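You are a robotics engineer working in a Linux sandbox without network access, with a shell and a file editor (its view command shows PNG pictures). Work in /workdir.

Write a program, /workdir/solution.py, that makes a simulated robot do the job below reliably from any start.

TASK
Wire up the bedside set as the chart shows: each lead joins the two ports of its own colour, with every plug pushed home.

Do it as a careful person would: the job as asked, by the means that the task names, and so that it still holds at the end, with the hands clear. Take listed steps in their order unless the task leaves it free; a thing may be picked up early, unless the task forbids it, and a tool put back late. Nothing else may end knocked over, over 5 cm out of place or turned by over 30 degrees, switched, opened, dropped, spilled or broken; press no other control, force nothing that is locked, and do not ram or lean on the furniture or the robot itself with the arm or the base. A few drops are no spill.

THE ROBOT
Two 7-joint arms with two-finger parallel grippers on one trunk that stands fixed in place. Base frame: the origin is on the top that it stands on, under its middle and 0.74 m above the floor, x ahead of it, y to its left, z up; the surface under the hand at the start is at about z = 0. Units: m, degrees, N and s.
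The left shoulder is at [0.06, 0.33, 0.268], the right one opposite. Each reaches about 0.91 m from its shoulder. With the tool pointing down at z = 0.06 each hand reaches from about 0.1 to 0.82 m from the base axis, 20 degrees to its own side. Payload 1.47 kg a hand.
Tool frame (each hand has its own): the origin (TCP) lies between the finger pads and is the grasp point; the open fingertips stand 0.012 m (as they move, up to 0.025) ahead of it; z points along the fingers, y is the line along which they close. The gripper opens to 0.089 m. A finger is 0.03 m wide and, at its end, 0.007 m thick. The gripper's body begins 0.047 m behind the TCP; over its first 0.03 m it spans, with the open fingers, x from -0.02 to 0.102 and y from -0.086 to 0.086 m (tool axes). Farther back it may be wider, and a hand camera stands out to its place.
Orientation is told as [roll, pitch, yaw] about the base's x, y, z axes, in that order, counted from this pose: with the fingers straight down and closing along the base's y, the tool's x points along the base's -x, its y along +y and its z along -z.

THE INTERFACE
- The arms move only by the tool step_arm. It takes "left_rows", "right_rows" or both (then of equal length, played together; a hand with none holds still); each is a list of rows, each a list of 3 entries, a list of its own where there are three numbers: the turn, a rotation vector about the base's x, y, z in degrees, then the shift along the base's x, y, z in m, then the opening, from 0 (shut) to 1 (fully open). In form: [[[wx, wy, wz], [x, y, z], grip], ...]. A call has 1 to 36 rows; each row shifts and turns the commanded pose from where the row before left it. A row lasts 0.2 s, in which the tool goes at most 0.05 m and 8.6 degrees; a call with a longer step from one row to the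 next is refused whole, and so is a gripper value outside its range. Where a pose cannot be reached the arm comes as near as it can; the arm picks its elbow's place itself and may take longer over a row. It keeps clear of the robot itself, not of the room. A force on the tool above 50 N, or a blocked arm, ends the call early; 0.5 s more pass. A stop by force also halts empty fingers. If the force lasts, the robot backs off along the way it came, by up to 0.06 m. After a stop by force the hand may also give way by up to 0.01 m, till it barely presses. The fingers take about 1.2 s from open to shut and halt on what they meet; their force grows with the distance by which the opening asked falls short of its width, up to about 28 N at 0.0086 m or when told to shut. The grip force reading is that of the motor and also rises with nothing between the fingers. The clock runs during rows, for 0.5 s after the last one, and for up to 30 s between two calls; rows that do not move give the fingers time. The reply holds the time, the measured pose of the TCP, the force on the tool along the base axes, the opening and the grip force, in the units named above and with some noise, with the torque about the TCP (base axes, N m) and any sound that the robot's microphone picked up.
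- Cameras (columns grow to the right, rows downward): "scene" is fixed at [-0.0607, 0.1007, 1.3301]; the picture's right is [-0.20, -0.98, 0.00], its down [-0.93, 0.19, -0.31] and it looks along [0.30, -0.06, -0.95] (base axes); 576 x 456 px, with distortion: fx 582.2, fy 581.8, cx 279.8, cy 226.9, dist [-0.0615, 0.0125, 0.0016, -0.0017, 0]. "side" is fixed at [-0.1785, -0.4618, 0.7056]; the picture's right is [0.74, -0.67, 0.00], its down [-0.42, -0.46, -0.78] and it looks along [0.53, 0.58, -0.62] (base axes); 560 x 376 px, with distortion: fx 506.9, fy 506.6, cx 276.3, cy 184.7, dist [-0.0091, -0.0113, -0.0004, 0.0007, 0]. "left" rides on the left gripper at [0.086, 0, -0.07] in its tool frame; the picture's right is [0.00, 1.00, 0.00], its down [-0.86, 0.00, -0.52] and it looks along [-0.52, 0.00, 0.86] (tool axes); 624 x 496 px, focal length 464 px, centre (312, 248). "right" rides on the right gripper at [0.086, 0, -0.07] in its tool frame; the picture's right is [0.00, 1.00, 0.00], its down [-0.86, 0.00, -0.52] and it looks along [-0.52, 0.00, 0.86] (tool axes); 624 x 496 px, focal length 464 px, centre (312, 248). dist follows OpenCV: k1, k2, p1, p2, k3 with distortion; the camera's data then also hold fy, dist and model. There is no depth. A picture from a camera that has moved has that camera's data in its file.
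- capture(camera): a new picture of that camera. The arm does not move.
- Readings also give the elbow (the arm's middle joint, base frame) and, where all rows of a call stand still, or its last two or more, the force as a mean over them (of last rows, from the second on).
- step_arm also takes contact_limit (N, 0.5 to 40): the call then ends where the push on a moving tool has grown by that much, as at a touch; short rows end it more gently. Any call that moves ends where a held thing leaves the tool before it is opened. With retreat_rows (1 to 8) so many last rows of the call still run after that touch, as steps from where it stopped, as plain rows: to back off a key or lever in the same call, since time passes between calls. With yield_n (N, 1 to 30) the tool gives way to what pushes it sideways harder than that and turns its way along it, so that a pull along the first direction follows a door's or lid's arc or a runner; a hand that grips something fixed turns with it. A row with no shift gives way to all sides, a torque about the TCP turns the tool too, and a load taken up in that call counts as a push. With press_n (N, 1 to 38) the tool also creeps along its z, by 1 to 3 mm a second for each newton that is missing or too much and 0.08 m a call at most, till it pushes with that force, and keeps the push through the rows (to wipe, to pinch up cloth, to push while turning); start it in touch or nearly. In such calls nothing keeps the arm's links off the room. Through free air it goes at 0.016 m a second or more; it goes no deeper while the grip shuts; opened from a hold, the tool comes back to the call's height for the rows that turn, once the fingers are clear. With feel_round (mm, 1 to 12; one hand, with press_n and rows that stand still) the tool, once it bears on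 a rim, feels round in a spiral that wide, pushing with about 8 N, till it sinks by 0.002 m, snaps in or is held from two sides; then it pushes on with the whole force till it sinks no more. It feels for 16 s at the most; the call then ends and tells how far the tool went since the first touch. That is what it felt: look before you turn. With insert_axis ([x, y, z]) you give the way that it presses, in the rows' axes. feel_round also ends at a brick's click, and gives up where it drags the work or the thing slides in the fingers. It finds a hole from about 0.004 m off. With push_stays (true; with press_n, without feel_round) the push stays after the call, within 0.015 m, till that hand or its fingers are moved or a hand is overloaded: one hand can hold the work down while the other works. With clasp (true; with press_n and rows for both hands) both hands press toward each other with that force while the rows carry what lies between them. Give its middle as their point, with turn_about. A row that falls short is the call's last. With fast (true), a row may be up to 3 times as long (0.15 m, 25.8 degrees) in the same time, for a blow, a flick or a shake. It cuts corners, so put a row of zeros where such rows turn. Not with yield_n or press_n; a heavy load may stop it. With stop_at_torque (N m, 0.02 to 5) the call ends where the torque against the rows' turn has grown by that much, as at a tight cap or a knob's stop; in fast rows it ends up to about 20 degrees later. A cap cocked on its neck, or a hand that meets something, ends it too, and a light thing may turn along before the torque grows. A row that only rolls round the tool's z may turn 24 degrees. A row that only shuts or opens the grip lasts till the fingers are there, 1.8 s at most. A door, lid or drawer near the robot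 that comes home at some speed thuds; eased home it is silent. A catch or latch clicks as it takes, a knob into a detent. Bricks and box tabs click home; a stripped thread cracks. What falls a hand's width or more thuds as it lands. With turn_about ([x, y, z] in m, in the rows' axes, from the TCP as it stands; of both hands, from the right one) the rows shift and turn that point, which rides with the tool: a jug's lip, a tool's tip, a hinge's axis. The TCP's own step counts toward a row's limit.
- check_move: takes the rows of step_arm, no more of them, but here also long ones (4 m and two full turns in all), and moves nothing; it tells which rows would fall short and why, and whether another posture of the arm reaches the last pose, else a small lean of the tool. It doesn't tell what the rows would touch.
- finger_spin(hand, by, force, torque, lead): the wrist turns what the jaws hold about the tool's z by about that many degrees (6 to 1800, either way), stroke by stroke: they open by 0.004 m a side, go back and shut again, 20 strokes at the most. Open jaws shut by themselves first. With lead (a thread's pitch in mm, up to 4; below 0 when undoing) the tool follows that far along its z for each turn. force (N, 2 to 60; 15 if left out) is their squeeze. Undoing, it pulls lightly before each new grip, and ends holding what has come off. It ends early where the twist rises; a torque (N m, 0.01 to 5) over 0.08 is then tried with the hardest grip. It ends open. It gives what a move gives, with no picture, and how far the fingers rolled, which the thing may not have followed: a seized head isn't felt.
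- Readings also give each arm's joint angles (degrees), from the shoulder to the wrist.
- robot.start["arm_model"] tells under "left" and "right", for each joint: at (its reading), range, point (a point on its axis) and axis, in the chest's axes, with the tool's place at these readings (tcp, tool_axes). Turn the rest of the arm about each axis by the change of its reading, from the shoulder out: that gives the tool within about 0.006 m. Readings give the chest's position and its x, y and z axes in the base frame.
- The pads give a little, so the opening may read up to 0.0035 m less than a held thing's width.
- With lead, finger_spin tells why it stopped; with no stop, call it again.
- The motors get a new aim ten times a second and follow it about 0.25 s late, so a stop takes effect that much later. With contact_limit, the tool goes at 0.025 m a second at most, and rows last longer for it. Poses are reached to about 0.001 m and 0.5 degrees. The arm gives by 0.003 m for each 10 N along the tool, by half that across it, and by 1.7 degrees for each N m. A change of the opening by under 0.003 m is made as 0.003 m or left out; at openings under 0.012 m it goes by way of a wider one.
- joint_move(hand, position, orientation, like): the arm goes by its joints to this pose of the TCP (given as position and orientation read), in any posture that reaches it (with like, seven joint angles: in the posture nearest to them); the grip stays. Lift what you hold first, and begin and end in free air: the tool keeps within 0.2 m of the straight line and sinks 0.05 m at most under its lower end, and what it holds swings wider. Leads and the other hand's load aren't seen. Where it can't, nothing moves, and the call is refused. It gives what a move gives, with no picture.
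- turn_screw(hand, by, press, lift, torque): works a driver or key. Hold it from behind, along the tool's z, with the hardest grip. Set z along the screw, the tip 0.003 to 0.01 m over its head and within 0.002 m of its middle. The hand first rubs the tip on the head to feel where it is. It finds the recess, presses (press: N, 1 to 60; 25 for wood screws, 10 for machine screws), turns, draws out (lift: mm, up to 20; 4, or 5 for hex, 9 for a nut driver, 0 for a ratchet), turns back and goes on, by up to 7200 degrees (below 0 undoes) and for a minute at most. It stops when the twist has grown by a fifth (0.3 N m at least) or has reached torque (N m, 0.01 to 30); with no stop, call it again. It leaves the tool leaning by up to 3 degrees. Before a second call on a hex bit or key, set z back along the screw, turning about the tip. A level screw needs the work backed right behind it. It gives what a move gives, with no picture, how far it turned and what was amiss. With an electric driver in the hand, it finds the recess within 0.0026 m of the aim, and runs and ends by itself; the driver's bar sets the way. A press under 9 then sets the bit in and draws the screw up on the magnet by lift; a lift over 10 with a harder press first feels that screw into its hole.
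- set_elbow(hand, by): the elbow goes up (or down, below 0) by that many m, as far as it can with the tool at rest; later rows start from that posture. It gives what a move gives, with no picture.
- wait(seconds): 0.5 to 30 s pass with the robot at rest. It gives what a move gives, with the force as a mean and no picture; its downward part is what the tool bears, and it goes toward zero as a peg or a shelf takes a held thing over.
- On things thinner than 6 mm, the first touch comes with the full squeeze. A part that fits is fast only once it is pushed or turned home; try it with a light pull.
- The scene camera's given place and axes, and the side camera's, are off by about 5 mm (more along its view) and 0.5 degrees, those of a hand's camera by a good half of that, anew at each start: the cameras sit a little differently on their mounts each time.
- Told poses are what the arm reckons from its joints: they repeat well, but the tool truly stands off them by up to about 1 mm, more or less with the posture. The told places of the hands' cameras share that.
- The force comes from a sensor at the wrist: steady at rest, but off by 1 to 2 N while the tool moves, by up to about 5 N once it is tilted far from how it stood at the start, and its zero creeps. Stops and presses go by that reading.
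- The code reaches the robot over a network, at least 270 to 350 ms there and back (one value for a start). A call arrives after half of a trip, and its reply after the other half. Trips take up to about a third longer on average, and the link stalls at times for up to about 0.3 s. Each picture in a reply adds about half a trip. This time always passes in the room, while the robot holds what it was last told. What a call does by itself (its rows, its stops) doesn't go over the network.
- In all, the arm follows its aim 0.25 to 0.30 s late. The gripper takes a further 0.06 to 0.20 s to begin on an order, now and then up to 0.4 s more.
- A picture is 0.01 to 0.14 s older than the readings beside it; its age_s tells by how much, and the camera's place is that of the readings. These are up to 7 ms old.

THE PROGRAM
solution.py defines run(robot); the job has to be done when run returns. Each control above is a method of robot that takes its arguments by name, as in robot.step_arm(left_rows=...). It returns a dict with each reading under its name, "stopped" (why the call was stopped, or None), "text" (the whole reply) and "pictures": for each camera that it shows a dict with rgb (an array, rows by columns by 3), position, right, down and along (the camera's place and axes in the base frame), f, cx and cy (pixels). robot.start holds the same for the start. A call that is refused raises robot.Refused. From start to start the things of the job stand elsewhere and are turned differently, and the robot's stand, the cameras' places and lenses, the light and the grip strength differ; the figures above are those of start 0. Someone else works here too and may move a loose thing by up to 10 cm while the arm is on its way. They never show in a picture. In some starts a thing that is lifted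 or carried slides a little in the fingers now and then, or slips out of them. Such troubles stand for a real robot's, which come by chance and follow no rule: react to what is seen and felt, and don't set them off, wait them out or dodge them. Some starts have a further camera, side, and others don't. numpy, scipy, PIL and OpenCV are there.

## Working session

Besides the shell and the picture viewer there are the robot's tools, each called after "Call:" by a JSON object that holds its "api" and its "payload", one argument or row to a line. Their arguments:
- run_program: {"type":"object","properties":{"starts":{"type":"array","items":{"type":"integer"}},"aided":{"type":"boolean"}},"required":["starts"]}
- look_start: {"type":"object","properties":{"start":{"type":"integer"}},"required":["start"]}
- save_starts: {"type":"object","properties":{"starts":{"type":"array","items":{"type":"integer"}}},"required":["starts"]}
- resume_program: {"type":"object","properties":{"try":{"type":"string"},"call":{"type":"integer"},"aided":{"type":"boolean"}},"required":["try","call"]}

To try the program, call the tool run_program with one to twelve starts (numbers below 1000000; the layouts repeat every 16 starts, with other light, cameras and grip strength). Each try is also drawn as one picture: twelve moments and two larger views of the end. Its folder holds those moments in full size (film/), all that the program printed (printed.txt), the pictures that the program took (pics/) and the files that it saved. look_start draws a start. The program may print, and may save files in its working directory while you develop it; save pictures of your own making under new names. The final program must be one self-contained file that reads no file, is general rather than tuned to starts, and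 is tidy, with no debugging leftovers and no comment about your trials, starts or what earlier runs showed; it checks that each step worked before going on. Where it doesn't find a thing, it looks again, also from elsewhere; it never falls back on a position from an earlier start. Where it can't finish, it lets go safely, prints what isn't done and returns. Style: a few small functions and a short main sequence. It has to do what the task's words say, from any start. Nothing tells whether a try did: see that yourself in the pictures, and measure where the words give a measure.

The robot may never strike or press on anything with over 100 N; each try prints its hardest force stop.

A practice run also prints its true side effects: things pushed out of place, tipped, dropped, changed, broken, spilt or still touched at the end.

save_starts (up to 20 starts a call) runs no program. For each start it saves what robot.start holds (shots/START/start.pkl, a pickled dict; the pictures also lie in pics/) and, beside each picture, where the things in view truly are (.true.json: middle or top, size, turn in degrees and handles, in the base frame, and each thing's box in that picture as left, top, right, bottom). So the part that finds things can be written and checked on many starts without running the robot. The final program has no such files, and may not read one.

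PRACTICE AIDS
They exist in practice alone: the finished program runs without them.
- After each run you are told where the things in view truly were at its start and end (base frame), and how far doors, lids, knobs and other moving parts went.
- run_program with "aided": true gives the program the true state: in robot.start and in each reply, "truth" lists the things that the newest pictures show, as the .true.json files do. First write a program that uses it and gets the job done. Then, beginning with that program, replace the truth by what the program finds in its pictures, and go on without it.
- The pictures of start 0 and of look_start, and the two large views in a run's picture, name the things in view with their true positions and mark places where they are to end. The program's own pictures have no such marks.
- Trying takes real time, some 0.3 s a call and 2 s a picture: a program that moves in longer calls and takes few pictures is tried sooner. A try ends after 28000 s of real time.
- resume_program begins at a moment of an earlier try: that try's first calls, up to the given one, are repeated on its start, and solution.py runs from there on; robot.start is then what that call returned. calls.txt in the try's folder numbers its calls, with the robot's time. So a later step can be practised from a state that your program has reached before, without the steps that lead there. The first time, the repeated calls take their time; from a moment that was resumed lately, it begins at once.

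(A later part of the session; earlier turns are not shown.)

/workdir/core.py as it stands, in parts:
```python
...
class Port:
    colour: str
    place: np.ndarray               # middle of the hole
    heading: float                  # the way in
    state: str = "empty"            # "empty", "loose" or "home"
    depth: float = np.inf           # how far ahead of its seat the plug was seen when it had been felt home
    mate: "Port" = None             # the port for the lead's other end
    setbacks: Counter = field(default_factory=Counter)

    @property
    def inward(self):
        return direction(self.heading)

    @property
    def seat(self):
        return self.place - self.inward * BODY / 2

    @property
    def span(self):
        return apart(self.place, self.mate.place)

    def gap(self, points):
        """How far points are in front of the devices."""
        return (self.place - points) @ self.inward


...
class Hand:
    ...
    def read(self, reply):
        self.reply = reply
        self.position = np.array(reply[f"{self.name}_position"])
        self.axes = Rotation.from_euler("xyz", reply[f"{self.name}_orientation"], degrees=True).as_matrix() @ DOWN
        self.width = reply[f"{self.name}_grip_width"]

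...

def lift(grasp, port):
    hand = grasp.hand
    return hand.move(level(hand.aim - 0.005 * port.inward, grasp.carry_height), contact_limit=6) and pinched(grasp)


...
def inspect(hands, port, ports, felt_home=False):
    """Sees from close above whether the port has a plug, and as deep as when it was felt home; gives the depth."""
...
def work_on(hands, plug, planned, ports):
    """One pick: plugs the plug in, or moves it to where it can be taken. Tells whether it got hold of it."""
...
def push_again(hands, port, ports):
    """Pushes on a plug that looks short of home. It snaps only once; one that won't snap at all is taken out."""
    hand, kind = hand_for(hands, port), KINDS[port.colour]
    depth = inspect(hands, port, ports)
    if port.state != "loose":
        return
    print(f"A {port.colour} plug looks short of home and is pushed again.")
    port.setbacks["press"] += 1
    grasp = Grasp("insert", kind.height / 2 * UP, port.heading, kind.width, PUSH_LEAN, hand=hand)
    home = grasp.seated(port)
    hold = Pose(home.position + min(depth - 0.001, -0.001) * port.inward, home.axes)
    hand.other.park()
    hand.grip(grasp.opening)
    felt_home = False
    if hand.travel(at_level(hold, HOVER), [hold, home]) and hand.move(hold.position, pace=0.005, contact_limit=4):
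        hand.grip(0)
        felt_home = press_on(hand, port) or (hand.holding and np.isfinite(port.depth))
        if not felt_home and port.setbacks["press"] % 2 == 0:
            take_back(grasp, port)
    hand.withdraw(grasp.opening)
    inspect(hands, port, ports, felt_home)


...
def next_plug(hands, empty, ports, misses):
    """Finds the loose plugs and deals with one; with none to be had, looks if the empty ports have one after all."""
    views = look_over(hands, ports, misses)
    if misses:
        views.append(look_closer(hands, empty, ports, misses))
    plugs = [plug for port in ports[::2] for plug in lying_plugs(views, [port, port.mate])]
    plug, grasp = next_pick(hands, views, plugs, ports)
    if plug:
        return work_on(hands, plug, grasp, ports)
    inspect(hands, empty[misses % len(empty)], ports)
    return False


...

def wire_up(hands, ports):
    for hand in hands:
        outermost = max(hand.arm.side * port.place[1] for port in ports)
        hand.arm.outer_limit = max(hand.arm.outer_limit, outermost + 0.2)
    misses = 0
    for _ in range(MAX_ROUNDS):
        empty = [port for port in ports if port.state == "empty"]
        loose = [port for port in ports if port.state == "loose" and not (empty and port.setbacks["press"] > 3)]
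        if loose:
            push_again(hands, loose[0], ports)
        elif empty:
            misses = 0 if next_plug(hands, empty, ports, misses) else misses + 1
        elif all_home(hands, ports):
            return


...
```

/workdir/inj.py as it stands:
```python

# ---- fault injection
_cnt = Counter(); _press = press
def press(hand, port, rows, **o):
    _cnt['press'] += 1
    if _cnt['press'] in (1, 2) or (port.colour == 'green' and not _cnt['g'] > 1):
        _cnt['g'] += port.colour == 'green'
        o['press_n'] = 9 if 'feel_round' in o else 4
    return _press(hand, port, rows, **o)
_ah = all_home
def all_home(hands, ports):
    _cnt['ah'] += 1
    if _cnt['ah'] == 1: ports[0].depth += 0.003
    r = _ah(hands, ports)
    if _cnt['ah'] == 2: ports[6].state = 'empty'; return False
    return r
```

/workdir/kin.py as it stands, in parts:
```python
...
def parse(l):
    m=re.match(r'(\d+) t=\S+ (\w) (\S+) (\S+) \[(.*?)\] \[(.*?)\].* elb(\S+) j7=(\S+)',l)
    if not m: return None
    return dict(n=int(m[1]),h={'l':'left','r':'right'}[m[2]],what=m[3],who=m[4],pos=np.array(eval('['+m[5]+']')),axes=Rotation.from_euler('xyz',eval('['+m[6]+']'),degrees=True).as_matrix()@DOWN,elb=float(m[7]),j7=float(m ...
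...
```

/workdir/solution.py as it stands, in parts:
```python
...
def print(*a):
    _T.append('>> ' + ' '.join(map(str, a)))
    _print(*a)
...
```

```bash
cd /workdir && python3 - <<'E'
s=open('core.py').read()
def rep(a,b):
    global s
    assert s.count(a)==1,(s.count(a),a)
    s=s.replace(a,b)
rep('''    """Finds the loose plugs and deals with one; with none to be had, looks if the empty ports have one after all."""
''','''    """Finds the loose plugs and deals with one; where a port may have its plug after all, looks there first."""
''')
rep('''    if plug:
        return work_on(hands, plug, grasp, ports)
    inspect(hands, empty[misses % len(empty)], ports)
    return False
''','''    port = plug.port if plug else empty[misses % len(empty)]
    if not plug or port.was_home:
        inspect(hands, port, ports)
    return bool(plug) and port.state == "empty" and work_on(hands, plug, grasp, ports)
''')
rep('''(hand.holding and np.isfinite(port.depth))''','''(hand.holding and port.was_home)''')
rep('''    def gap(self, points):
''','''    @property
    def was_home(self):
        return self.depth < np.inf

    def gap(self, points):
''')
rep('''    """Pushes on a plug that looks short of home. It snaps only once; one that won't snap at all is taken out."""
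''','''    """Pushes on a plug that looks short of home; one that has never snapped and still won't is taken out."""
''')
rep('''def wire_up(hands, ports):
''','''def wire_up(hands, ports):
    """Deals with one plug a round, till a last look shows all of them home."""
''')
rep('''def lift(grasp, port):
''','''def lift(grasp, port):
    """Raises the lead off the table; tells whether it came along."""
''')
open('core.py','w').write(s)
E
awk 'length>120{print FILENAME":"NR": "length}' core.py; cp core.py core_v6.py; cat core.py dbg.py inj.py > solution.py; sed -n '/^def press(/,$p' core.py
```

```text
def press(hand, port, rows, **options):
    """Presses the plug into its port, if the fingers still have it; tells whether it snapped home."""
    if not hand.holding:
        return False
    hand.step(STILL, STILL, rows, insert_axis=port.inward.tolist(), **options)
    return "snap" in hand.reply["text"]


def press_on(hand, port):
    """Pushes a plug that is in its hole, letting it find its own line; tells whether it snapped home."""
    return press(hand, port, 15, press_n=22, yield_n=1)


def push_home(grasp, port):
    """Feels for the hole, more widely after each failure, and pushes the plug in; tells whether it snapped home."""
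    hand, home, entered = grasp.hand, grasp.end.position, KINDS[port.colour].nose - 0.004
    hand.move(home - entered * port.inward, pace=0.003, contact_limit=3)
    spiral = min(4 + 2 * port.setbacks["push"], 8)
    if press(hand, port, 10, press_n=28, feel_round=spiral, turn_about=(port.place - home).tolist()):
        return True
    port.setbacks["push"] += 1
    return (home - hand.position) @ port.inward < entered and press_on(hand, port)


def take_back(grasp, port):
    """Draws the plug lightly away from its port and lays it down for a fresh grip; one that sticks stays in."""
    hand = grasp.hand
    hand.move(hand.aim - port.inward * max(0.055 - port.gap(hand.aim), 0), pace=0.001, contact_limit=6)
    if port.gap(hand.position) > 0.045:
        hand.move(level(hand.aim, grasp.carry_height), contact_limit=5)
        lay_down(hand, grasp.pose(level(port.seat - 0.07 * port.inward, grasp.point[2]), port.heading))


def deliver(grasp, port):
    """Takes a gripped plug into its port or to its free spot, else sets it down; tells whether it snapped home."""
    hand = grasp.hand
    if not lift(grasp, port):
        lay_down(hand, grasp.start)
    elif grasp.style != "insert":
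        lay_down(hand, grasp.end)
        port.setbacks[hand.name, "insert"] = port.setbacks[hand.other.name, "insert"] = 0
    elif bring_to_port(grasp, port) and push_home(grasp, port):
        return True
    else:
        take_back(grasp, port)
    return False


def hand_for(hands, port):
    return min(hands, key=lambda hand: apart(hand.arm.shoulder, port.place))


def inspect(hands, port, ports, felt_home=False):
    """Sees from close above whether the port has a plug, and as deep as when it was felt home; gives the depth."""
    nearer = hand_for(hands, port)
    for hand in (nearer, nearer.other):
        hand.other.park()
        if hand.travel(tool_pose(level(port.place - 0.035 * port.inward, HOVER), port.heading, 18)):
            break
    depth = seen_ahead(hand.look(ports), port.colour, port.seat, port.heading)
    if felt_home and depth is not None:
        port.depth = max(depth, -0.004)
    port.state = "empty" if depth is None else "home" if depth > port.depth - 0.0008 else "loose"
    return depth


def work_on(hands, plug, planned, ports):
    """One pick: plugs the plug in, or moves it to where it can be taken. Tells whether it got hold of it."""
    hand, port = planned.hand, plug.port
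    hand.other.park()
    grasp = aim_again(plug, planned, ports)
    held = bool(grasp) and take(grasp)
    snapped = held and deliver(grasp, port)
    if not (held and hand.holding):
        print(f"A {port.colour} plug {'slipped out of the fingers' if held else 'could not be gripped'}.")
    if grasp:
        hand.withdraw(grasp.opening)
    if held and grasp.style == "insert":
        inspect(hands, port, ports, snapped)
    if port.state == "empty":
        port.setbacks[hand.name, (grasp or planned).style] += 1
    return held


def push_again(hands, port, ports):
    """Pushes on a plug that looks short of home; one that has never snapped and still won't is taken out."""
    hand, kind = hand_for(hands, port), KINDS[port.colour]
    depth = inspect(hands, port, ports)
    if port.state != "loose":
        return
    print(f"A {port.colour} plug looks short of home and is pushed again.")
    port.setbacks["press"] += 1
    grasp = Grasp("insert", kind.height / 2 * UP, port.heading, kind.width, PUSH_LEAN, hand=hand)
    home = grasp.seated(port)
    hold = Pose(home.position + min(depth - 0.001, -0.001) * port.inward, home.axes)
    hand.other.park()
    hand.grip(grasp.opening)
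    felt_home = False
    if hand.travel(at_level(hold, HOVER), [hold, home]) and hand.move(hold.position, pace=0.005, contact_limit=4):
        hand.grip(0)
        felt_home = press_on(hand, port) or (hand.holding and port.was_home)
        if not felt_home and port.setbacks["press"] % 2 == 0:
            take_back(grasp, port)
    hand.withdraw(grasp.opening)
    inspect(hands, port, ports, felt_home)


# ---------------------------------------------------------------- the job

def survey(hand, ahead, inward):
    """Views of the devices' fronts from four places low before them."""
    side, pictures = hand.arm.side, []
    hand.other.park()
    for y in (0.32, 0.22, 0.12, 0.02):
        hand.travel(tool_pose([0.30 + 0.1 * y + ahead, side * (y - inward), 0.18], side * 65 * y, -18))
        pictures.append(hand.picture())
    hand.calibrate(pictures)
    return [View(picture, hand.camera_shift) for picture in pictures]


def find_ports(hands):
    """Looks along the devices, if need be again from other places; gives all ports or none."""
    views = []
    for ahead, inward in ((0, 0), (-0.03, 0.06), (0.04, 0.03)):
        views += [view for hand in hands for view in survey(hand, ahead, inward)]
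        found = [(colour, place) for colour in KINDS for place in port_places(views, colour)]
        if len(found) == 2 * len(KINDS):
            places = np.array([place for _, place in found])
            heading = -np.degrees(np.arctan(np.polyfit(places[:, 1], places[:, 0], 1)[0]))
            ports = [Port(colour, place, heading) for colour, place in found]
            for first, second in zip(ports[::2], ports[1::2]):
                first.mate, second.mate = second, first
            return ports
    return []


def look_over(hands, ports, misses):
    """Both hands look down on the table; after rounds without success, from somewhere else."""
    ahead, spread = ((0, 0.17), (-0.05, 0.12), (0.04, 0.21), (-0.08, 0.2))[misses % 4]
    middle = (min(ports, key=lambda p: p.place[1]).place + max(ports, key=lambda p: p.place[1]).place) / 2
    for hand in sorted(hands, key=lambda hand: hand.parked):
        offset = turned(ports[0].heading) @ [ahead - 0.09, hand.arm.side * spread, 0]
        hand.travel(tool_pose(level(middle + offset, 0.36), ports[0].heading, 18))
    return [hand.look(ports) for hand in hands]


def look_closer(hands, empty, ports, misses):
    """A low view of the table before an empty port, from another place after each round without success."""
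    port = empty[misses % len(empty)]
    hand, (back, aside) = hand_for(hands, port), ((0.14, 0.04), (0.09, 0), (0.12, -0.05))[misses // len(empty) % 3]
    hand.other.park()
    hand.travel(tool_pose(level(port.place + turned(port.heading) @ [-back, aside, 0], 0.19), port.heading, 18))
    return hand.look(ports)


def next_plug(hands, empty, ports, misses):
    """Finds the loose plugs and deals with one; where a port may have its plug after all, looks there first."""
    views = look_over(hands, ports, misses)
    if misses:
        views.append(look_closer(hands, empty, ports, misses))
    plugs = [plug for port in ports[::2] for plug in lying_plugs(views, [port, port.mate])]
    plug, grasp = next_pick(hands, views, plugs, ports)
    port = plug.port if plug else empty[misses % len(empty)]
    if not plug or port.was_home:
        inspect(hands, port, ports)
    return bool(plug) and port.state == "empty" and work_on(hands, plug, grasp, ports)


def all_home(hands, ports):
    """The last check: a close look at every port."""
    for port in sorted(ports, key=lambda port: port.place[1]):
        inspect(hands, port, ports)
    return all(port.state == "home" for port in ports)


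def wire_up(hands, ports):
    """Deals with one plug a round, till a last look shows all of them home."""
    for hand in hands:
        outermost = max(hand.arm.side * port.place[1] for port in ports)
        hand.arm.outer_limit = max(hand.arm.outer_limit, outermost + 0.2)
    misses = 0
    for _ in range(MAX_ROUNDS):
        empty = [port for port in ports if port.state == "empty"]
        loose = [port for port in ports if port.state == "loose" and not (empty and port.setbacks["press"] > 3)]
        if loose:
            push_again(hands, loose[0], ports)
        elif empty:
            misses = 0 if next_plug(hands, empty, ports, misses) else misses + 1
        elif all_home(hands, ports):
            return


def report(ports):
    undone = [port for port in ports if port.state != "home"]
    for port in undone:
        print(f"Not done: the {port.colour} port at y = {port.place[1]:.2f} is {port.state}.")
    if not ports:
        print("Not done: the ports were not all found, so no lead is plugged in.")
    elif not undone:
        print("All plugs are home.")


def run(robot):
    hands = [Hand(robot, "left"), Hand(robot, "right")]
    hands[0].other, hands[1].other = hands[1], hands[0]
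    ports = find_ports(hands)
    if ports:
        wire_up(hands, ports)
    for hand in hands:
        hand.park()
    report(ports)
```

Call:
{"api": "run_program", "payload": {
  "starts": [99]
}}

```text
start 99: the program ran to its end; ended at 632 s after 331 calls; force stops 0; side effects: none; picture: runs/029_start99/film.png
truly, at the start (base frame, m): blue lead middle [0.215, 0.2, 0.002]; blue plug middle [0.378, 0.307, 0.007], turned -126.0 degrees; blue plug middle [0.259, 0.009, 0.007], turned -112.0 degrees; yellow lead middle [0.253, 0.16, 0.003]; yellow plug middle [0.347, 0.177, 0.007], turned -128.0 degrees; yellow plug middle [0.286, 0.07, 0.007], turned -112.0 degrees; green lead middle [0.285, -0.168, 0.003]; green plug middle [0.371, -0.128, 0.006], turned -112.0 degrees; green plug middle [0.342, -0.243, 0.006], turned -96.0 degrees; red lead middle [0.232, -0.155, 0.002]; red plug middle [0.352, -0.053, 0.006], turned -98.0 degrees; red plug middle [0.319, -0.286, 0.006], turned -84.0 degrees; wiring chart middle [0.657, 0.056, 0.15], turned -94.0 degrees; cordless handset middle [0.503, 0.362, 0.078], turned -90.0 degrees
truly, at the end (base frame, m): blue lead middle [0.298, 0.136, 0.013]; blue plug middle [0.416, 0.295, 0.036], turned -90.0 degrees; blue plug middle [0.416, -0.01, 0.036], turned -90.0 degrees; yellow lead middle [0.34, 0.1, 0.026]; yellow plug middle [0.416, 0.16, 0.036], turned -90.0 degrees; yellow plug middle [0.416, 0.04, 0.036], turned -90.0 degrees; green lead middle [0.34, -0.169, 0.027]; green plug middle [0.416, -0.11, 0.036], turned -90.0 degrees; green plug middle [0.416, -0.225, 0.036], turned -90.0 degrees; red lead middle [0.306, -0.163, 0.015]; red plug middle [0.414, -0.06, 0.036], turned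 -90.0 degrees; red plug middle [0.414, -0.28, 0.035], turned -91.0 degrees; cordless handset middle [0.503, 0.362, 0.078], turned -90.0 degrees
A green plug looks short of home and is pushed again.
A red plug looks short of home and is pushed again.
All plugs are home.
```

```bash
cd /workdir && cp core.py solution.py && grep -nE 'open\(|pickle|truth|aided|TODO|debug' solution.py; python3 - <<'E'
import ast
t=ast.parse(open('/workdir/solution.py').read())
names={n.id for n in ast.walk(t) if isinstance(n,ast.Name) and isinstance(n.ctx,ast.Load)}|{n.attr for n in ast.walk(t) if isinstance(n,ast.Attribute)}
defs=[n for n in ast.walk(t) if isinstance(n,(ast.FunctionDef,ast.ClassDef))]
print('unused',[d.name for d in defs if d.name not in names and not d.name.startswith('__')])
top=[x.id for n in t.body if isinstance(n,ast.Assign) for x in ast.walk(n.targets[0]) if isinstance(x,ast.Name)]
print([x for x in top if x not in names]); print(sorted((d.end_lineno-d.lineno+1,d.name) for d in defs if isinstance(d,ast.FunctionDef))[-5:])
E
```

```text
unused ['run']
[]
[(17, 'lying_plugs'), (17, 'take'), (18, 'clutter'), (21, 'free_spot'), (21, 'push_again')]
```

Call:
{"api": "run_program", "payload": {
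  "starts": [1600,1601,1602,1603,1604,1605,1606,1607]
}}

```text
start 1600: the program ran to its end; ended at 591 s after 300 calls; force stops 0; side effects: none; picture: runs/030_start1600/film.png
truly, at the start (base frame, m): blue lead middle [0.189, 0.124, 0.002]; blue plug middle [0.268, 0.302, 0.007], turned -93.0 degrees; blue plug middle [0.33, -0.013, 0.007], turned -79.0 degrees; yellow lead middle [0.264, 0.165, 0.003]; yellow plug middle [0.351, 0.205, 0.007], turned -113.0 degrees; yellow plug middle [0.318, 0.086, 0.007], turned -97.0 degrees; green lead middle [0.309, -0.179, 0.003]; green plug middle [0.396, -0.143, 0.006], turned -115.0 degrees; green plug middle [0.363, -0.257, 0.006], turned -99.0 degrees; red lead middle [0.285, -0.194, 0.002]; red plug middle [0.381, -0.069, 0.006], turned -86.0 degrees; red plug middle [0.399, -0.304, 0.006], turned -72.0 degrees; wiring chart middle [0.699, 0.022, 0.15], turned -99.0 degrees; cordless handset middle [0.503, 0.362, 0.078], turned -90.0 degrees
truly, at the end (base frame, m): blue lead middle [0.299, 0.133, 0.014]; blue plug middle [0.416, 0.295, 0.036], turned -90.0 degrees; blue plug middle [0.415, -0.01, 0.036], turned -90.0 degrees; yellow lead middle [0.34, 0.1, 0.026]; yellow plug middle [0.416, 0.16, 0.036], turned -90.0 degrees; yellow plug middle [0.415, 0.04, 0.036], turned -90.0 degrees; green lead middle [0.339, -0.168, 0.031]; green plug middle [0.416, -0.11, 0.036], turned -90.0 degrees; green plug middle [0.416, -0.225, 0.036], turned -90.0 degrees; red lead middle [0.306, -0.164, 0.015]; red plug middle [0.414, -0.06, 0.036], turned -89.0 degrees; red plug middle [0.414, -0.28, 0.035], turned -90.0 degrees; cordless handset middle [0.503, 0.362, 0.078], turned -90.0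 degrees
A red plug looks short of home and is pushed again.
All plugs are home.

start 1601: the program ran to its end; ended at 789 s after 393 calls; force stops 0; side effects: none; picture: runs/030_start1601/film.png
truly, at the start (base frame, m): blue lead middle [0.215, 0.133, 0.002]; blue plug middle [0.302, 0.307, 0.007], turned -96.0 degrees; blue plug middle [0.348, -0.01, 0.007], turned -82.0 degrees; yellow lead middle [0.287, 0.162, 0.003]; yellow plug middle [0.382, 0.176, 0.007], turned -130.0 degrees; yellow plug middle [0.317, 0.071, 0.007], turned -114.0 degrees; green lead middle [0.247, -0.224, 0.004]; green plug middle [0.279, -0.138, 0.006], turned -66.0 degrees; green plug middle [0.338, -0.226, 0.006], turned -44.0 degrees; red lead middle [0.29, -0.243, 0.002]; red plug middle [0.413, -0.145, 0.006], turned -101.0 degrees; red plug middle [0.373, -0.377, 0.006], turned -86.0 degrees; wiring chart middle [0.679, -0.052, 0.15], turned -81.0 degrees; cordless handset middle [0.503, 0.362, 0.078], turned -90.0 degrees
truly, at the end (base frame, m): blue lead middle [0.299, 0.133, 0.014]; blue plug middle [0.415, 0.295, 0.036], turned -90.0 degrees; blue plug middle [0.416, -0.01, 0.036], turned -90.0 degrees; yellow lead middle [0.34, 0.101, 0.027]; yellow plug middle [0.415, 0.16, 0.036], turned -90.0 degrees; yellow plug middle [0.415, 0.04, 0.037], turned -90.0 degrees; green lead middle [0.342, -0.17, 0.021]; green plug middle [0.416, -0.11, 0.036], turned -90.0 degrees; green plug middle [0.416, -0.225, 0.036], turned -90.0 degrees; red lead middle [0.319, -0.141, 0.016]; red plug middle [0.414, -0.06, 0.036], turned -89.0 degrees; red plug middle [0.414, -0.28, 0.036], turned -90.0 degrees; cordless handset middle [0.503, 0.362,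 0.078], turned -90.0 degrees
All plugs are home.

start 1602: the program ran to its end; ended at 627 s after 326 calls; force stops 0; side effects: none; picture: runs/030_start1602/film.png
truly, at the start (base frame, m): blue lead middle [0.261, 0.136, 0.002]; blue plug middle [0.374, 0.294, 0.007], turned -104.0 degrees; blue plug middle [0.372, -0.026, 0.007], turned -90.0 degrees; yellow lead middle [0.268, 0.137, 0.003]; yellow plug middle [0.357, 0.172, 0.007], turned -117.0 degrees; yellow plug middle [0.318, 0.055, 0.007], turned -101.0 degrees; green lead middle [0.305, -0.207, 0.003]; green plug middle [0.346, -0.122, 0.006], turned -73.0 degrees; green plug middle [0.397, -0.23, 0.006], turned -57.0 degrees; red lead middle [0.353, -0.277, 0.003]; red plug middle [0.463, -0.163, 0.006], turned -93.0 degrees; red plug middle [0.452, -0.399, 0.006], turned -79.0 degrees; wiring chart middle [0.664, -0.01, 0.15], turned -102.0 degrees; cordless handset middle [0.503, 0.362, 0.078], turned -90.0 degrees
truly, at the end (base frame, m): blue lead middle [0.298, 0.136, 0.014]; blue plug middle [0.415, 0.295, 0.036], turned -90.0 degrees; blue plug middle [0.416, -0.01, 0.036], turned -90.0 degrees; yellow lead middle [0.34, 0.1, 0.026]; yellow plug middle [0.415, 0.16, 0.036], turned -90.0 degrees; yellow plug middle [0.416, 0.04, 0.036], turned -90.0 degrees; green lead middle [0.34, -0.169, 0.026]; green plug middle [0.416, -0.11, 0.036], turned -90.0 degrees; green plug middle [0.416, -0.225, 0.036], turned -90.0 degrees; red lead middle [0.306, -0.165, 0.014]; red plug middle [0.414, -0.06, 0.035], turned -90.0 degrees; red plug middle [0.414, -0.28, 0.036], turned -90.0 degrees; cordless handset middle [0.503, 0.362, 0.078], turned -90.0 degrees
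All plugs are home.

start 1603: the program ran to its end; ended at 512 s after 261 calls; force stops 0; side effects: none; picture: runs/030_start1603/film.png
truly, at the start (base frame, m): blue lead middle [0.215, 0.2, 0.002]; blue plug middle [0.378, 0.307, 0.007], turned -126.0 degrees; blue plug middle [0.259, 0.009, 0.007], turned -112.0 degrees; yellow lead middle [0.253, 0.16, 0.003]; yellow plug middle [0.347, 0.177, 0.007], turned -128.0 degrees; yellow plug middle [0.286, 0.07, 0.007], turned -112.0 degrees; green lead middle [0.285, -0.168, 0.003]; green plug middle [0.371, -0.128, 0.006], turned -112.0 degrees; green plug middle [0.342, -0.243, 0.006], turned -96.0 degrees; red lead middle [0.232, -0.155, 0.002]; red plug middle [0.352, -0.053, 0.006], turned -98.0 degrees; red plug middle [0.319, -0.286, 0.006], turned -84.0 degrees; wiring chart middle [0.657, 0.056, 0.15], turned -94.0 degrees; cordless handset middle [0.503, 0.362, 0.078], turned -90.0 degrees
truly, at the end (base frame, m): blue lead middle [0.298, 0.136, 0.014]; blue plug middle [0.416, 0.295, 0.036], turned -90.0 degrees; blue plug middle [0.416, -0.01, 0.036], turned -90.0 degrees; yellow lead middle [0.34, 0.1, 0.026]; yellow plug middle [0.416, 0.16, 0.036], turned -90.0 degrees; yellow plug middle [0.416, 0.04, 0.036], turned -90.0 degrees; green lead middle [0.339, -0.168, 0.032]; green plug middle [0.416, -0.11, 0.036], turned -90.0 degrees; green plug middle [0.416, -0.225, 0.036], turned -90.0 degrees; red lead middle [0.306, -0.164, 0.015]; red plug middle [0.414, -0.06, 0.036], turned -90.0 degrees; red plug middle [0.414, -0.28, 0.036], turned -90.0 degrees; cordless handset middle [0.503, 0.362, 0.078], turned -90.0 degrees
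All plugs are home.

start 1604: the program ran to its end; ended at 497 s after 263 calls; force stops 0; side effects: none; picture: runs/030_start1604/film.png
truly, at the start (base frame, m): blue lead middle [0.278, 0.169, 0.002]; blue plug middle [0.398, 0.322, 0.007], turned -107.0 degrees; blue plug middle [0.381, 0.003, 0.007], turned -93.0 degrees; yellow lead middle [0.306, 0.106, 0.003]; yellow plug middle [0.386, 0.158, 0.007], turned -105.0 degrees; yellow plug middle [0.371, 0.035, 0.007], turned -89.0 degrees; green lead middle [0.253, -0.182, 0.003]; green plug middle [0.332, -0.13, 0.006], turned -103.0 degrees; green plug middle [0.322, -0.248, 0.006], turned -88.0 degrees; red lead middle [0.272, -0.176, 0.004]; red plug middle [0.402, -0.097, 0.006], turned -108.0 degrees; red plug middle [0.342, -0.324, 0.006], turned -100.0 degrees; wiring chart middle [0.649, 0.141, 0.15], turned -93.0 degrees; cordless handset middle [0.503, 0.362, 0.078], turned -90.0 degrees
truly, at the end (base frame, m): blue lead middle [0.298, 0.136, 0.014]; blue plug middle [0.416, 0.295, 0.036], turned -90.0 degrees; blue plug middle [0.416, -0.01, 0.036], turned -90.0 degrees; yellow lead middle [0.34, 0.1, 0.026]; yellow plug middle [0.416, 0.16, 0.036], turned -90.0 degrees; yellow plug middle [0.416, 0.04, 0.036], turned -90.0 degrees; green lead middle [0.34, -0.169, 0.026]; green plug middle [0.416, -0.11, 0.036], turned -90.0 degrees; green plug middle [0.416, -0.225, 0.036], turned -90.0 degrees; red lead middle [0.306, -0.162, 0.015]; red plug middle [0.414, -0.06, 0.036], turned -90.0 degrees; red plug middle [0.414, -0.28, 0.036], turned -90.0 degrees; cordless handset middle [0.503, 0.362, 0.078], turned -90.0 degrees
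All plugs are home.

start 1605: the program ran to its end; ended at 515 s after 260 calls; force stops 0; side effects: none; picture: runs/030_start1605/film.png
truly, at the start (base frame, m): blue lead middle [0.245, 0.166, 0.002]; blue plug middle [0.367, 0.317, 0.007], turned -108.0 degrees; blue plug middle [0.346, -0.002, 0.007], turned -94.0 degrees; yellow lead middle [0.248, 0.155, 0.003]; yellow plug middle [0.338, 0.189, 0.007], turned -117.0 degrees; yellow plug middle [0.297, 0.073, 0.007], turned -101.0 degrees; green lead middle [0.264, -0.132, 0.003]; green plug middle [0.352, -0.11, 0.006], turned -125.0 degrees; green plug middle [0.309, -0.218, 0.006], turned -109.0 degrees; red lead middle [0.275, -0.185, 0.002]; red plug middle [0.355, -0.05, 0.006], turned -76.0 degrees; red plug middle [0.404, -0.28, 0.006], turned -69.0 degrees; wiring chart middle [0.632, -0.003, 0.15], turned -94.0 degrees; cordless handset middle [0.503, 0.362, 0.078], turned -90.0 degrees
truly, at the end (base frame, m): blue lead middle [0.298, 0.136, 0.014]; blue plug middle [0.416, 0.295, 0.036], turned -90.0 degrees; blue plug middle [0.416, -0.01, 0.036], turned -90.0 degrees; yellow lead middle [0.34, 0.101, 0.026]; yellow plug middle [0.416, 0.16, 0.036], turned -90.0 degrees; yellow plug middle [0.416, 0.04, 0.036], turned -90.0 degrees; green lead middle [0.339, -0.168, 0.032]; green plug middle [0.416, -0.11, 0.036], turned -90.0 degrees; green plug middle [0.416, -0.225, 0.036], turned -90.0 degrees; red lead middle [0.306, -0.165, 0.014]; red plug middle [0.414, -0.06, 0.036], turned -90.0 degrees; red plug middle [0.414, -0.28, 0.035], turned -90.0 degrees; cordless handset middle [0.503, 0.362, 0.078], turned -90.0 degrees
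All plugs are home.

start 1606: the program ran to its end; ended at 687 s after 349 calls; force stops 0; side effects: none; picture: runs/030_start1606/film.png
truly, at the start (base frame, m): blue lead middle [0.205, 0.139, 0.002]; blue plug middle [0.32, 0.295, 0.007], turned -105.0 degrees; blue plug middle [0.313, -0.024, 0.007], turned -91.0 degrees; yellow lead middle [0.306, 0.06, 0.003]; yellow plug middle [0.344, 0.148, 0.007], turned -72.0 degrees; yellow plug middle [0.399, 0.037, 0.007], turned -56.0 degrees; green lead middle [0.243, -0.206, 0.005]; green plug middle [0.289, -0.126, 0.007], turned -78.0 degrees; green plug middle [0.333, -0.232, 0.006], turned -59.0 degrees; red lead middle [0.262, -0.227, 0.002]; red plug middle [0.372, -0.115, 0.006], turned -94.0 degrees; red plug middle [0.364, -0.35, 0.006], turned -83.0 degrees; cordless handset middle [0.503, 0.362, 0.078], turned -90.0 degrees; wiring chart middle [0.707, -0.057, 0.15], turned -93.0 degrees
truly, at the end (base frame, m): blue lead middle [0.298, 0.136, 0.014]; blue plug middle [0.415, 0.295, 0.036], turned -90.0 degrees; blue plug middle [0.415, -0.01, 0.036], turned -90.0 degrees; yellow lead middle [0.34, 0.101, 0.027]; yellow plug middle [0.415, 0.16, 0.036], turned -90.0 degrees; yellow plug middle [0.415, 0.04, 0.036], turned -90.0 degrees; green lead middle [0.34, -0.17, 0.027]; green plug middle [0.416, -0.11, 0.036], turned -89.0 degrees; green plug middle [0.416, -0.225, 0.036], turned -89.0 degrees; red lead middle [0.306, -0.166, 0.015]; red plug middle [0.414, -0.06, 0.035], turned -89.0 degrees; red plug middle [0.414, -0.28, 0.036], turned -89.0 degrees; cordless handset middle [0.503, 0.362, 0.078], turned -90.0 degrees
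All plugs are home.

start 1607: the program ran to its end; ended at 558 s after 283 calls; force stops 0; side effects: none; picture: runs/030_start1607/film.png
truly, at the start (base frame, m): blue lead middle [0.146, 0.062, 0.002]; blue plug middle [0.201, 0.248, 0.007], turned -86.0 degrees; blue plug middle [0.302, -0.056, 0.007], turned -72.0 degrees; yellow lead middle [0.233, 0.102, 0.003]; yellow plug middle [0.319, 0.144, 0.007], turned -112.0 degrees; yellow plug middle [0.289, 0.024, 0.007], turned -96.0 degrees; green lead middle [0.209, -0.247, 0.005]; green plug middle [0.24, -0.16, 0.007], turned -67.0 degrees; green plug middle [0.305, -0.259, 0.006], turned -53.0 degrees; red lead middle [0.211, -0.23, 0.004]; red plug middle [0.307, -0.1, 0.006], turned -81.0 degrees; red plug middle [0.321, -0.335, 0.006], turned -65.0 degrees; wiring chart middle [0.641, 0.014, 0.15], turned -82.0 degrees; cordless handset middle [0.453, 0.312, 0.078], turned -90.0 degrees
truly, at the end (base frame, m): blue lead middle [0.248, 0.085, 0.014]; blue plug middle [0.365, 0.245, 0.036], turned -90.0 degrees; blue plug middle [0.365, -0.06, 0.036], turned -90.0 degrees; yellow lead middle [0.29, 0.051, 0.026]; yellow plug middle [0.365, 0.11, 0.036], turned -90.0 degrees; yellow plug middle [0.366, -0.01, 0.036], turned -90.0 degrees; green lead middle [0.29, -0.222, 0.027]; green plug middle [0.366, -0.16, 0.036], turned -89.0 degrees; green plug middle [0.366, -0.275, 0.036], turned -90.0 degrees; red lead middle [0.266, -0.19, 0.018]; red plug middle [0.364, -0.11, 0.035], turned -90.0 degrees; red plug middle [0.364, -0.33, 0.036], turned -90.0 degrees; cordless handset middle [0.453, 0.312, 0.078], turned -90.0 degrees
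All plugs are home.
```

Call:
{"api": "run_program", "payload": {
  "starts": [1608,1609,1610,1611,1612,1613,1614,1615]
}}

```text
start 1608: the program ran to its end; ended at 2374 s after 1234 calls; force stops 0; side effects: none; picture: runs/031_start1608/film.png
truly, at the start (base frame, m): blue lead middle [0.201, 0.151, 0.002]; blue plug middle [0.328, 0.298, 0.007], turned -110.0 degrees; blue plug middle [0.296, -0.02, 0.007], turned -96.0 degrees; yellow lead middle [0.234, 0.065, 0.003]; yellow plug middle [0.28, 0.149, 0.007], turned -77.0 degrees; yellow plug middle [0.324, 0.033, 0.007], turned -61.0 degrees; green lead middle [0.319, -0.142, 0.003]; green plug middle [0.403, -0.1, 0.006], turned -111.0 degrees; green plug middle [0.377, -0.216, 0.006], turned -94.0 degrees; red lead middle [0.215, -0.193, 0.002]; red plug middle [0.325, -0.08, 0.006], turned -93.0 degrees; red plug middle [0.313, -0.316, 0.006], turned -79.0 degrees; wiring chart middle [0.644, -0.091, 0.15], turned -84.0 degrees; cordless handset middle [0.503, 0.362, 0.078], turned -90.0 degrees
truly, at the end (base frame, m): blue lead middle [0.299, 0.134, 0.013]; blue plug middle [0.415, 0.295, 0.036], turned -89.0 degrees; blue plug middle [0.415, -0.01, 0.036], turned -88.0 degrees; yellow lead middle [0.34, 0.1, 0.026]; yellow plug middle [0.415, 0.16, 0.036], turned -90.0 degrees; yellow plug middle [0.415, 0.04, 0.036], turned -89.0 degrees; green lead middle [0.332, -0.164, 0.018]; green plug middle [0.416, -0.11, 0.036], turned -90.0 degrees; green plug middle [0.4, -0.208, 0.006], turned -75.0 degrees; red lead middle [0.305, -0.163, 0.015]; red plug middle [0.414, -0.06, 0.036], turned -88.0 degrees; red plug middle [0.414, -0.28, 0.036], turned -89.0 degrees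; cordless handset middle [0.503, 0.362, 0.078], turned -90.0 degrees
A green plug looks short of home and is pushed again.
A red plug looks short of home and is pushed again.
A green plug could not be gripped.
Not done: the green port at y = -0.23 is empty.

start 1609: the program ran to its end; ended at 490 s after 260 calls; force stops 0; side effects: none; picture: runs/031_start1609/film.png
truly, at the start (base frame, m): blue lead middle [0.203, 0.148, 0.002]; blue plug middle [0.32, 0.304, 0.007], turned -106.0 degrees; blue plug middle [0.31, -0.016, 0.007], turned -92.0 degrees; yellow lead middle [0.291, 0.117, 0.003]; yellow plug middle [0.341, 0.198, 0.007], turned -80.0 degrees; yellow plug middle [0.38, 0.081, 0.007], turned -64.0 degrees; green lead middle [0.3, -0.138, 0.003]; green plug middle [0.394, -0.126, 0.006], turned -130.0 degrees; green plug middle [0.331, -0.227, 0.006], turned -114.0 degrees; red lead middle [0.213, -0.22, 0.002]; red plug middle [0.265, -0.071, 0.006], turned -68.0 degrees; red plug middle [0.355, -0.289, 0.006], turned -54.0 degrees; cordless handset middle [0.503, 0.362, 0.078], turned -90.0 degrees; wiring chart middle [0.727, -0.067, 0.15], turned -91.0 degrees
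truly, at the end (base frame, m): blue lead middle [0.298, 0.136, 0.014]; blue plug middle [0.415, 0.295, 0.036], turned -90.0 degrees; blue plug middle [0.416, -0.01, 0.036], turned -90.0 degrees; yellow lead middle [0.34, 0.101, 0.027]; yellow plug middle [0.415, 0.16, 0.036], turned -90.0 degrees; yellow plug middle [0.415, 0.04, 0.036], turned -90.0 degrees; green lead middle [0.34, -0.169, 0.026]; green plug middle [0.416, -0.11, 0.036], turned -90.0 degrees; green plug middle [0.416, -0.225, 0.036], turned -90.0 degrees; red lead middle [0.306, -0.165, 0.015]; red plug middle [0.414, -0.06, 0.036], turned -90.0 degrees; red plug middle [0.414, -0.28, 0.036], turned -90.0 degrees; cordless handset middle [0.503, 0.362, 0.078], turned -90.0 degrees
All plugs are home.

start 1610: the program ran to its end; ended at 489 s after 262 calls; force stops 0; side effects: none; picture: runs/031_start1610/film.png
truly, at the start (base frame, m): blue lead middle [0.211, 0.273, 0.002]; blue plug middle [0.347, 0.412, 0.007], turned -113.0 degrees; blue plug middle [0.295, 0.097, 0.007], turned -99.0 degrees; yellow lead middle [0.311, 0.273, 0.003]; yellow plug middle [0.404, 0.291, 0.007], turned -127.0 degrees; yellow plug middle [0.345, 0.183, 0.007], turned -111.0 degrees; green lead middle [0.243, -0.119, 0.003]; green plug middle [0.269, -0.028, 0.006], turned -63.0 degrees; green plug middle [0.337, -0.126, 0.006], turned -47.0 degrees; red lead middle [0.215, -0.113, 0.002]; red plug middle [0.282, 0.03, 0.006], turned -74.0 degrees; red plug middle [0.348, -0.196, 0.006], turned -60.0 degrees; cordless handset middle [0.503, 0.462, 0.078], turned -90.0 degrees; wiring chart middle [0.634, 0.109, 0.15], turned -95.0 degrees
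truly, at the end (base frame, m): blue lead middle [0.298, 0.236, 0.014]; blue plug middle [0.415, 0.395, 0.036], turned -90.0 degrees; blue plug middle [0.415, 0.09, 0.036], turned -90.0 degrees; yellow lead middle [0.34, 0.201, 0.026]; yellow plug middle [0.415, 0.26, 0.036], turned -90.0 degrees; yellow plug middle [0.415, 0.14, 0.036], turned -90.0 degrees; green lead middle [0.34, -0.069, 0.026]; green plug middle [0.416, -0.01, 0.036], turned -90.0 degrees; green plug middle [0.416, -0.125, 0.036], turned -90.0 degrees; red lead middle [0.307, -0.062, 0.014]; red plug middle [0.414, 0.04, 0.035], turned -91.0 degrees; red plug middle [0.414, -0.18, 0.036], turned -90.0 degrees; cordless handset middle [0.503, 0.462, 0.078], turned -90.0 degrees
All plugs are home.

start 1611: the program ran to its end; ended at 633 s after 330 calls; force stops 0; side effects: none; picture: runs/031_start1611/film.png
truly, at the start (base frame, m): blue lead middle [0.187, 0.239, 0.003]; blue plug middle [0.296, 0.401, 0.007], turned -103.0 degrees; blue plug middle [0.299, 0.07, 0.008], turned -96.0 degrees; yellow lead middle [0.264, 0.253, 0.003]; yellow plug middle [0.346, 0.303, 0.007], turned -107.0 degrees; yellow plug middle [0.327, 0.181, 0.007], turned -91.0 degrees; green lead middle [0.251, -0.06, 0.004]; green plug middle [0.337, -0.022, 0.006], turned -113.0 degrees; green plug middle [0.306, -0.136, 0.006], turned -97.0 degrees; red lead middle [0.286, -0.021, 0.002]; red plug middle [0.373, 0.111, 0.006], turned -82.0 degrees; red plug middle [0.406, -0.122, 0.006], turned -68.0 degrees; wiring chart middle [0.624, 0.204, 0.15], turned -97.0 degrees; cordless handset middle [0.503, 0.462, 0.078], turned -90.0 degrees
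truly, at the end (base frame, m): blue lead middle [0.299, 0.234, 0.014]; blue plug middle [0.416, 0.395, 0.036], turned -90.0 degrees; blue plug middle [0.415, 0.09, 0.036], turned -90.0 degrees; yellow lead middle [0.34, 0.201, 0.027]; yellow plug middle [0.415, 0.26, 0.036], turned -90.0 degrees; yellow plug middle [0.416, 0.14, 0.036], turned -90.0 degrees; green lead middle [0.339, -0.067, 0.031]; green plug middle [0.416, -0.01, 0.036], turned -90.0 degrees; green plug middle [0.416, -0.125, 0.036], turned -90.0 degrees; red lead middle [0.308, -0.058, 0.015]; red plug middle [0.414, 0.04, 0.036], turned -91.0 degrees; red plug middle [0.414, -0.18, 0.036], turned -90.0 degrees; cordless handset middle [0.503, 0.462, 0.078], turned -90.0 degrees
All plugs are home.

start 1612: the program ran to its end; ended at 677 s after 349 calls; force stops 0; side effects: none; picture: runs/031_start1612/film.png
truly, at the start (base frame, m): blue lead middle [0.257, 0.133, 0.002]; blue plug middle [0.354, 0.301, 0.007], turned -99.0 degrees; blue plug middle [0.383, -0.018, 0.007], turned -86.0 degrees; yellow lead middle [0.258, 0.093, 0.003]; yellow plug middle [0.333, 0.152, 0.007], turned -100.0 degrees; yellow plug middle [0.329, 0.029, 0.007], turned -84.0 degrees; green lead middle [0.237, -0.18, 0.003]; green plug middle [0.294, -0.105, 0.006], turned -84.0 degrees; green plug middle [0.323, -0.22, 0.006], turned -68.0 degrees; red lead middle [0.253, -0.119, 0.002]; red plug middle [0.406, -0.076, 0.006], turned -122.0 degrees; red plug middle [0.278, -0.274, 0.006], turned -109.0 degrees; cordless handset middle [0.503, 0.362, 0.078], turned -90.0 degrees; wiring chart middle [0.686, -0.083, 0.15], turned -91.0 degrees
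truly, at the end (base frame, m): blue lead middle [0.298, 0.135, 0.013]; blue plug middle [0.416, 0.295, 0.036], turned -90.0 degrees; blue plug middle [0.416, -0.01, 0.036], turned -90.0 degrees; yellow lead middle [0.34, 0.1, 0.025]; yellow plug middle [0.416, 0.16, 0.036], turned -90.0 degrees; yellow plug middle [0.415, 0.04, 0.036], turned -90.0 degrees; green lead middle [0.339, -0.168, 0.031]; green plug middle [0.416, -0.11, 0.036], turned -90.0 degrees; green plug middle [0.416, -0.225, 0.036], turned -90.0 degrees; red lead middle [0.306, -0.165, 0.016]; red plug middle [0.413, -0.06, 0.037], turned -89.0 degrees; red plug middle [0.414, -0.28, 0.035], turned -90.0 degrees; cordless handset middle [0.503, 0.362, 0.078], turned -90.0 degrees
A green plug slipped out of the fingers.
A red plug slipped out of the fingers.
All plugs are home.

start 1613: the program ran to its end; ended at 560 s after 284 calls; force stops 0; side effects: none; picture: runs/031_start1613/film.png
truly, at the start (base frame, m): blue lead middle [0.137, 0.125, 0.002]; blue plug middle [0.296, 0.236, 0.007], turned -124.0 degrees; blue plug middle [0.185, -0.064, 0.007], turned -110.0 degrees; yellow lead middle [0.291, 0.114, 0.003]; yellow plug middle [0.387, 0.121, 0.007], turned -134.0 degrees; yellow plug middle [0.314, 0.021, 0.007], turned -118.0 degrees; green lead middle [0.269, -0.182, 0.003]; green plug middle [0.325, -0.106, 0.006], turned -84.0 degrees; green plug middle [0.354, -0.221, 0.006], turned -68.0 degrees; red lead middle [0.225, -0.174, 0.002]; red plug middle [0.263, -0.055, 0.006], turned -78.0 degrees; red plug middle [0.313, -0.285, 0.006], turned -64.0 degrees; wiring chart middle [0.629, 0.052, 0.15], turned -98.0 degrees; cordless handset middle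 [0.503, 0.362, 0.078], turned -90.0 degrees
truly, at the end (base frame, m): blue lead middle [0.298, 0.136, 0.014]; blue plug middle [0.415, 0.295, 0.036], turned -90.0 degrees; blue plug middle [0.415, -0.01, 0.036], turned -90.0 degrees; yellow lead middle [0.34, 0.1, 0.026]; yellow plug middle [0.415, 0.16, 0.036], turned -90.0 degrees; yellow plug middle [0.415, 0.04, 0.036], turned -90.0 degrees; green lead middle [0.34, -0.169, 0.026]; green plug middle [0.416, -0.11, 0.036], turned -90.0 degrees; green plug middle [0.416, -0.225, 0.036], turned -90.0 degrees; red lead middle [0.347, -0.161, 0.016]; red plug middle [0.414, -0.06, 0.036], turned -90.0 degrees; red plug middle [0.414, -0.28, 0.035], turned -90.0 degrees; cordless handset middle [0.503, 0.362, 0.078], turned -90.0 degrees
All plugs are home.

start 1614: the program ran to its end; ended at 562 s after 283 calls; force stops 0; side effects: none; picture: runs/031_start1614/film.png
truly, at the start (base frame, m): blue lead middle [0.166, 0.129, 0.002]; blue plug middle [0.269, 0.294, 0.007], turned -101.0 degrees; blue plug middle [0.285, -0.026, 0.007], turned -87.0 degrees; yellow lead middle [0.316, 0.076, 0.003]; yellow plug middle [0.401, 0.121, 0.007], turned -110.0 degrees; yellow plug middle [0.375, 0.0, 0.007], turned -94.0 degrees; green lead middle [0.276, -0.156, 0.003]; green plug middle [0.364, -0.123, 0.006], turned -117.0 degrees; green plug middle [0.327, -0.236, 0.006], turned -101.0 degrees; red lead middle [0.247, -0.177, 0.002]; red plug middle [0.352, -0.059, 0.006], turned -90.0 degrees; red plug middle [0.352, -0.295, 0.006], turned -76.0 degrees; wiring chart middle [0.606, -0.051, 0.15], turned -89.0 degrees; cordless handset middle [0.503, 0.362, 0.078], turned -90.0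 degrees
truly, at the end (base frame, m): blue lead middle [0.299, 0.133, 0.013]; blue plug middle [0.416, 0.295, 0.036], turned -90.0 degrees; blue plug middle [0.415, -0.01, 0.036], turned -90.0 degrees; yellow lead middle [0.34, 0.1, 0.027]; yellow plug middle [0.416, 0.16, 0.036], turned -90.0 degrees; yellow plug middle [0.415, 0.04, 0.036], turned -90.0 degrees; green lead middle [0.339, -0.168, 0.032]; green plug middle [0.416, -0.11, 0.036], turned -90.0 degrees; green plug middle [0.416, -0.225, 0.036], turned -90.0 degrees; red lead middle [0.306, -0.166, 0.015]; red plug middle [0.414, -0.06, 0.036], turned -89.0 degrees; red plug middle [0.414, -0.28, 0.036], turned -89.0 degrees; cordless handset middle [0.503, 0.362, 0.078], turned -90.0 degrees
All plugs are home.

start 1615: the program ran to its end; ended at 589 s after 306 calls; force stops 0; side effects: none; picture: runs/031_start1615/film.png
truly, at the start (base frame, m): blue lead middle [0.188, 0.158, 0.002]; blue plug middle [0.341, 0.278, 0.007], turned -121.0 degrees; blue plug middle [0.247, -0.028, 0.007], turned -107.0 degrees; yellow lead middle [0.286, 0.135, 0.003]; yellow plug middle [0.369, 0.183, 0.007], turned -108.0 degrees; yellow plug middle [0.347, 0.061, 0.007], turned -92.0 degrees; green lead middle [0.296, -0.197, 0.004]; green plug middle [0.352, -0.139, 0.006], turned -93.0 degrees; green plug middle [0.38, -0.21, 0.006], turned -52.0 degrees; red lead middle [0.305, -0.267, 0.002]; red plug middle [0.404, -0.142, 0.006], turned -82.0 degrees; red plug middle [0.417, -0.378, 0.006], turned -74.0 degrees; cordless handset middle [0.503, 0.362, 0.078], turned -90.0 degrees; wiring chart middle [0.671, 0.023, 0.15], turned -91.0 degrees
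truly, at the end (base frame, m): blue lead middle [0.298, 0.136, 0.014]; blue plug middle [0.415, 0.295, 0.036], turned -90.0 degrees; blue plug middle [0.415, -0.01, 0.036], turned -90.0 degrees; yellow lead middle [0.34, 0.101, 0.027]; yellow plug middle [0.415, 0.16, 0.036], turned -90.0 degrees; yellow plug middle [0.415, 0.04, 0.036], turned -90.0 degrees; green lead middle [0.34, -0.169, 0.025]; green plug middle [0.416, -0.11, 0.036], turned -90.0 degrees; green plug middle [0.416, -0.225, 0.036], turned -90.0 degrees; red lead middle [0.306, -0.165, 0.014]; red plug middle [0.414, -0.06, 0.036], turned -89.0 degrees; red plug middle [0.414, -0.28, 0.035], turned -91.0 degrees; cordless handset middle [0.503, 0.362, 0.078], turned -90.0 degrees
All plugs are home.
```

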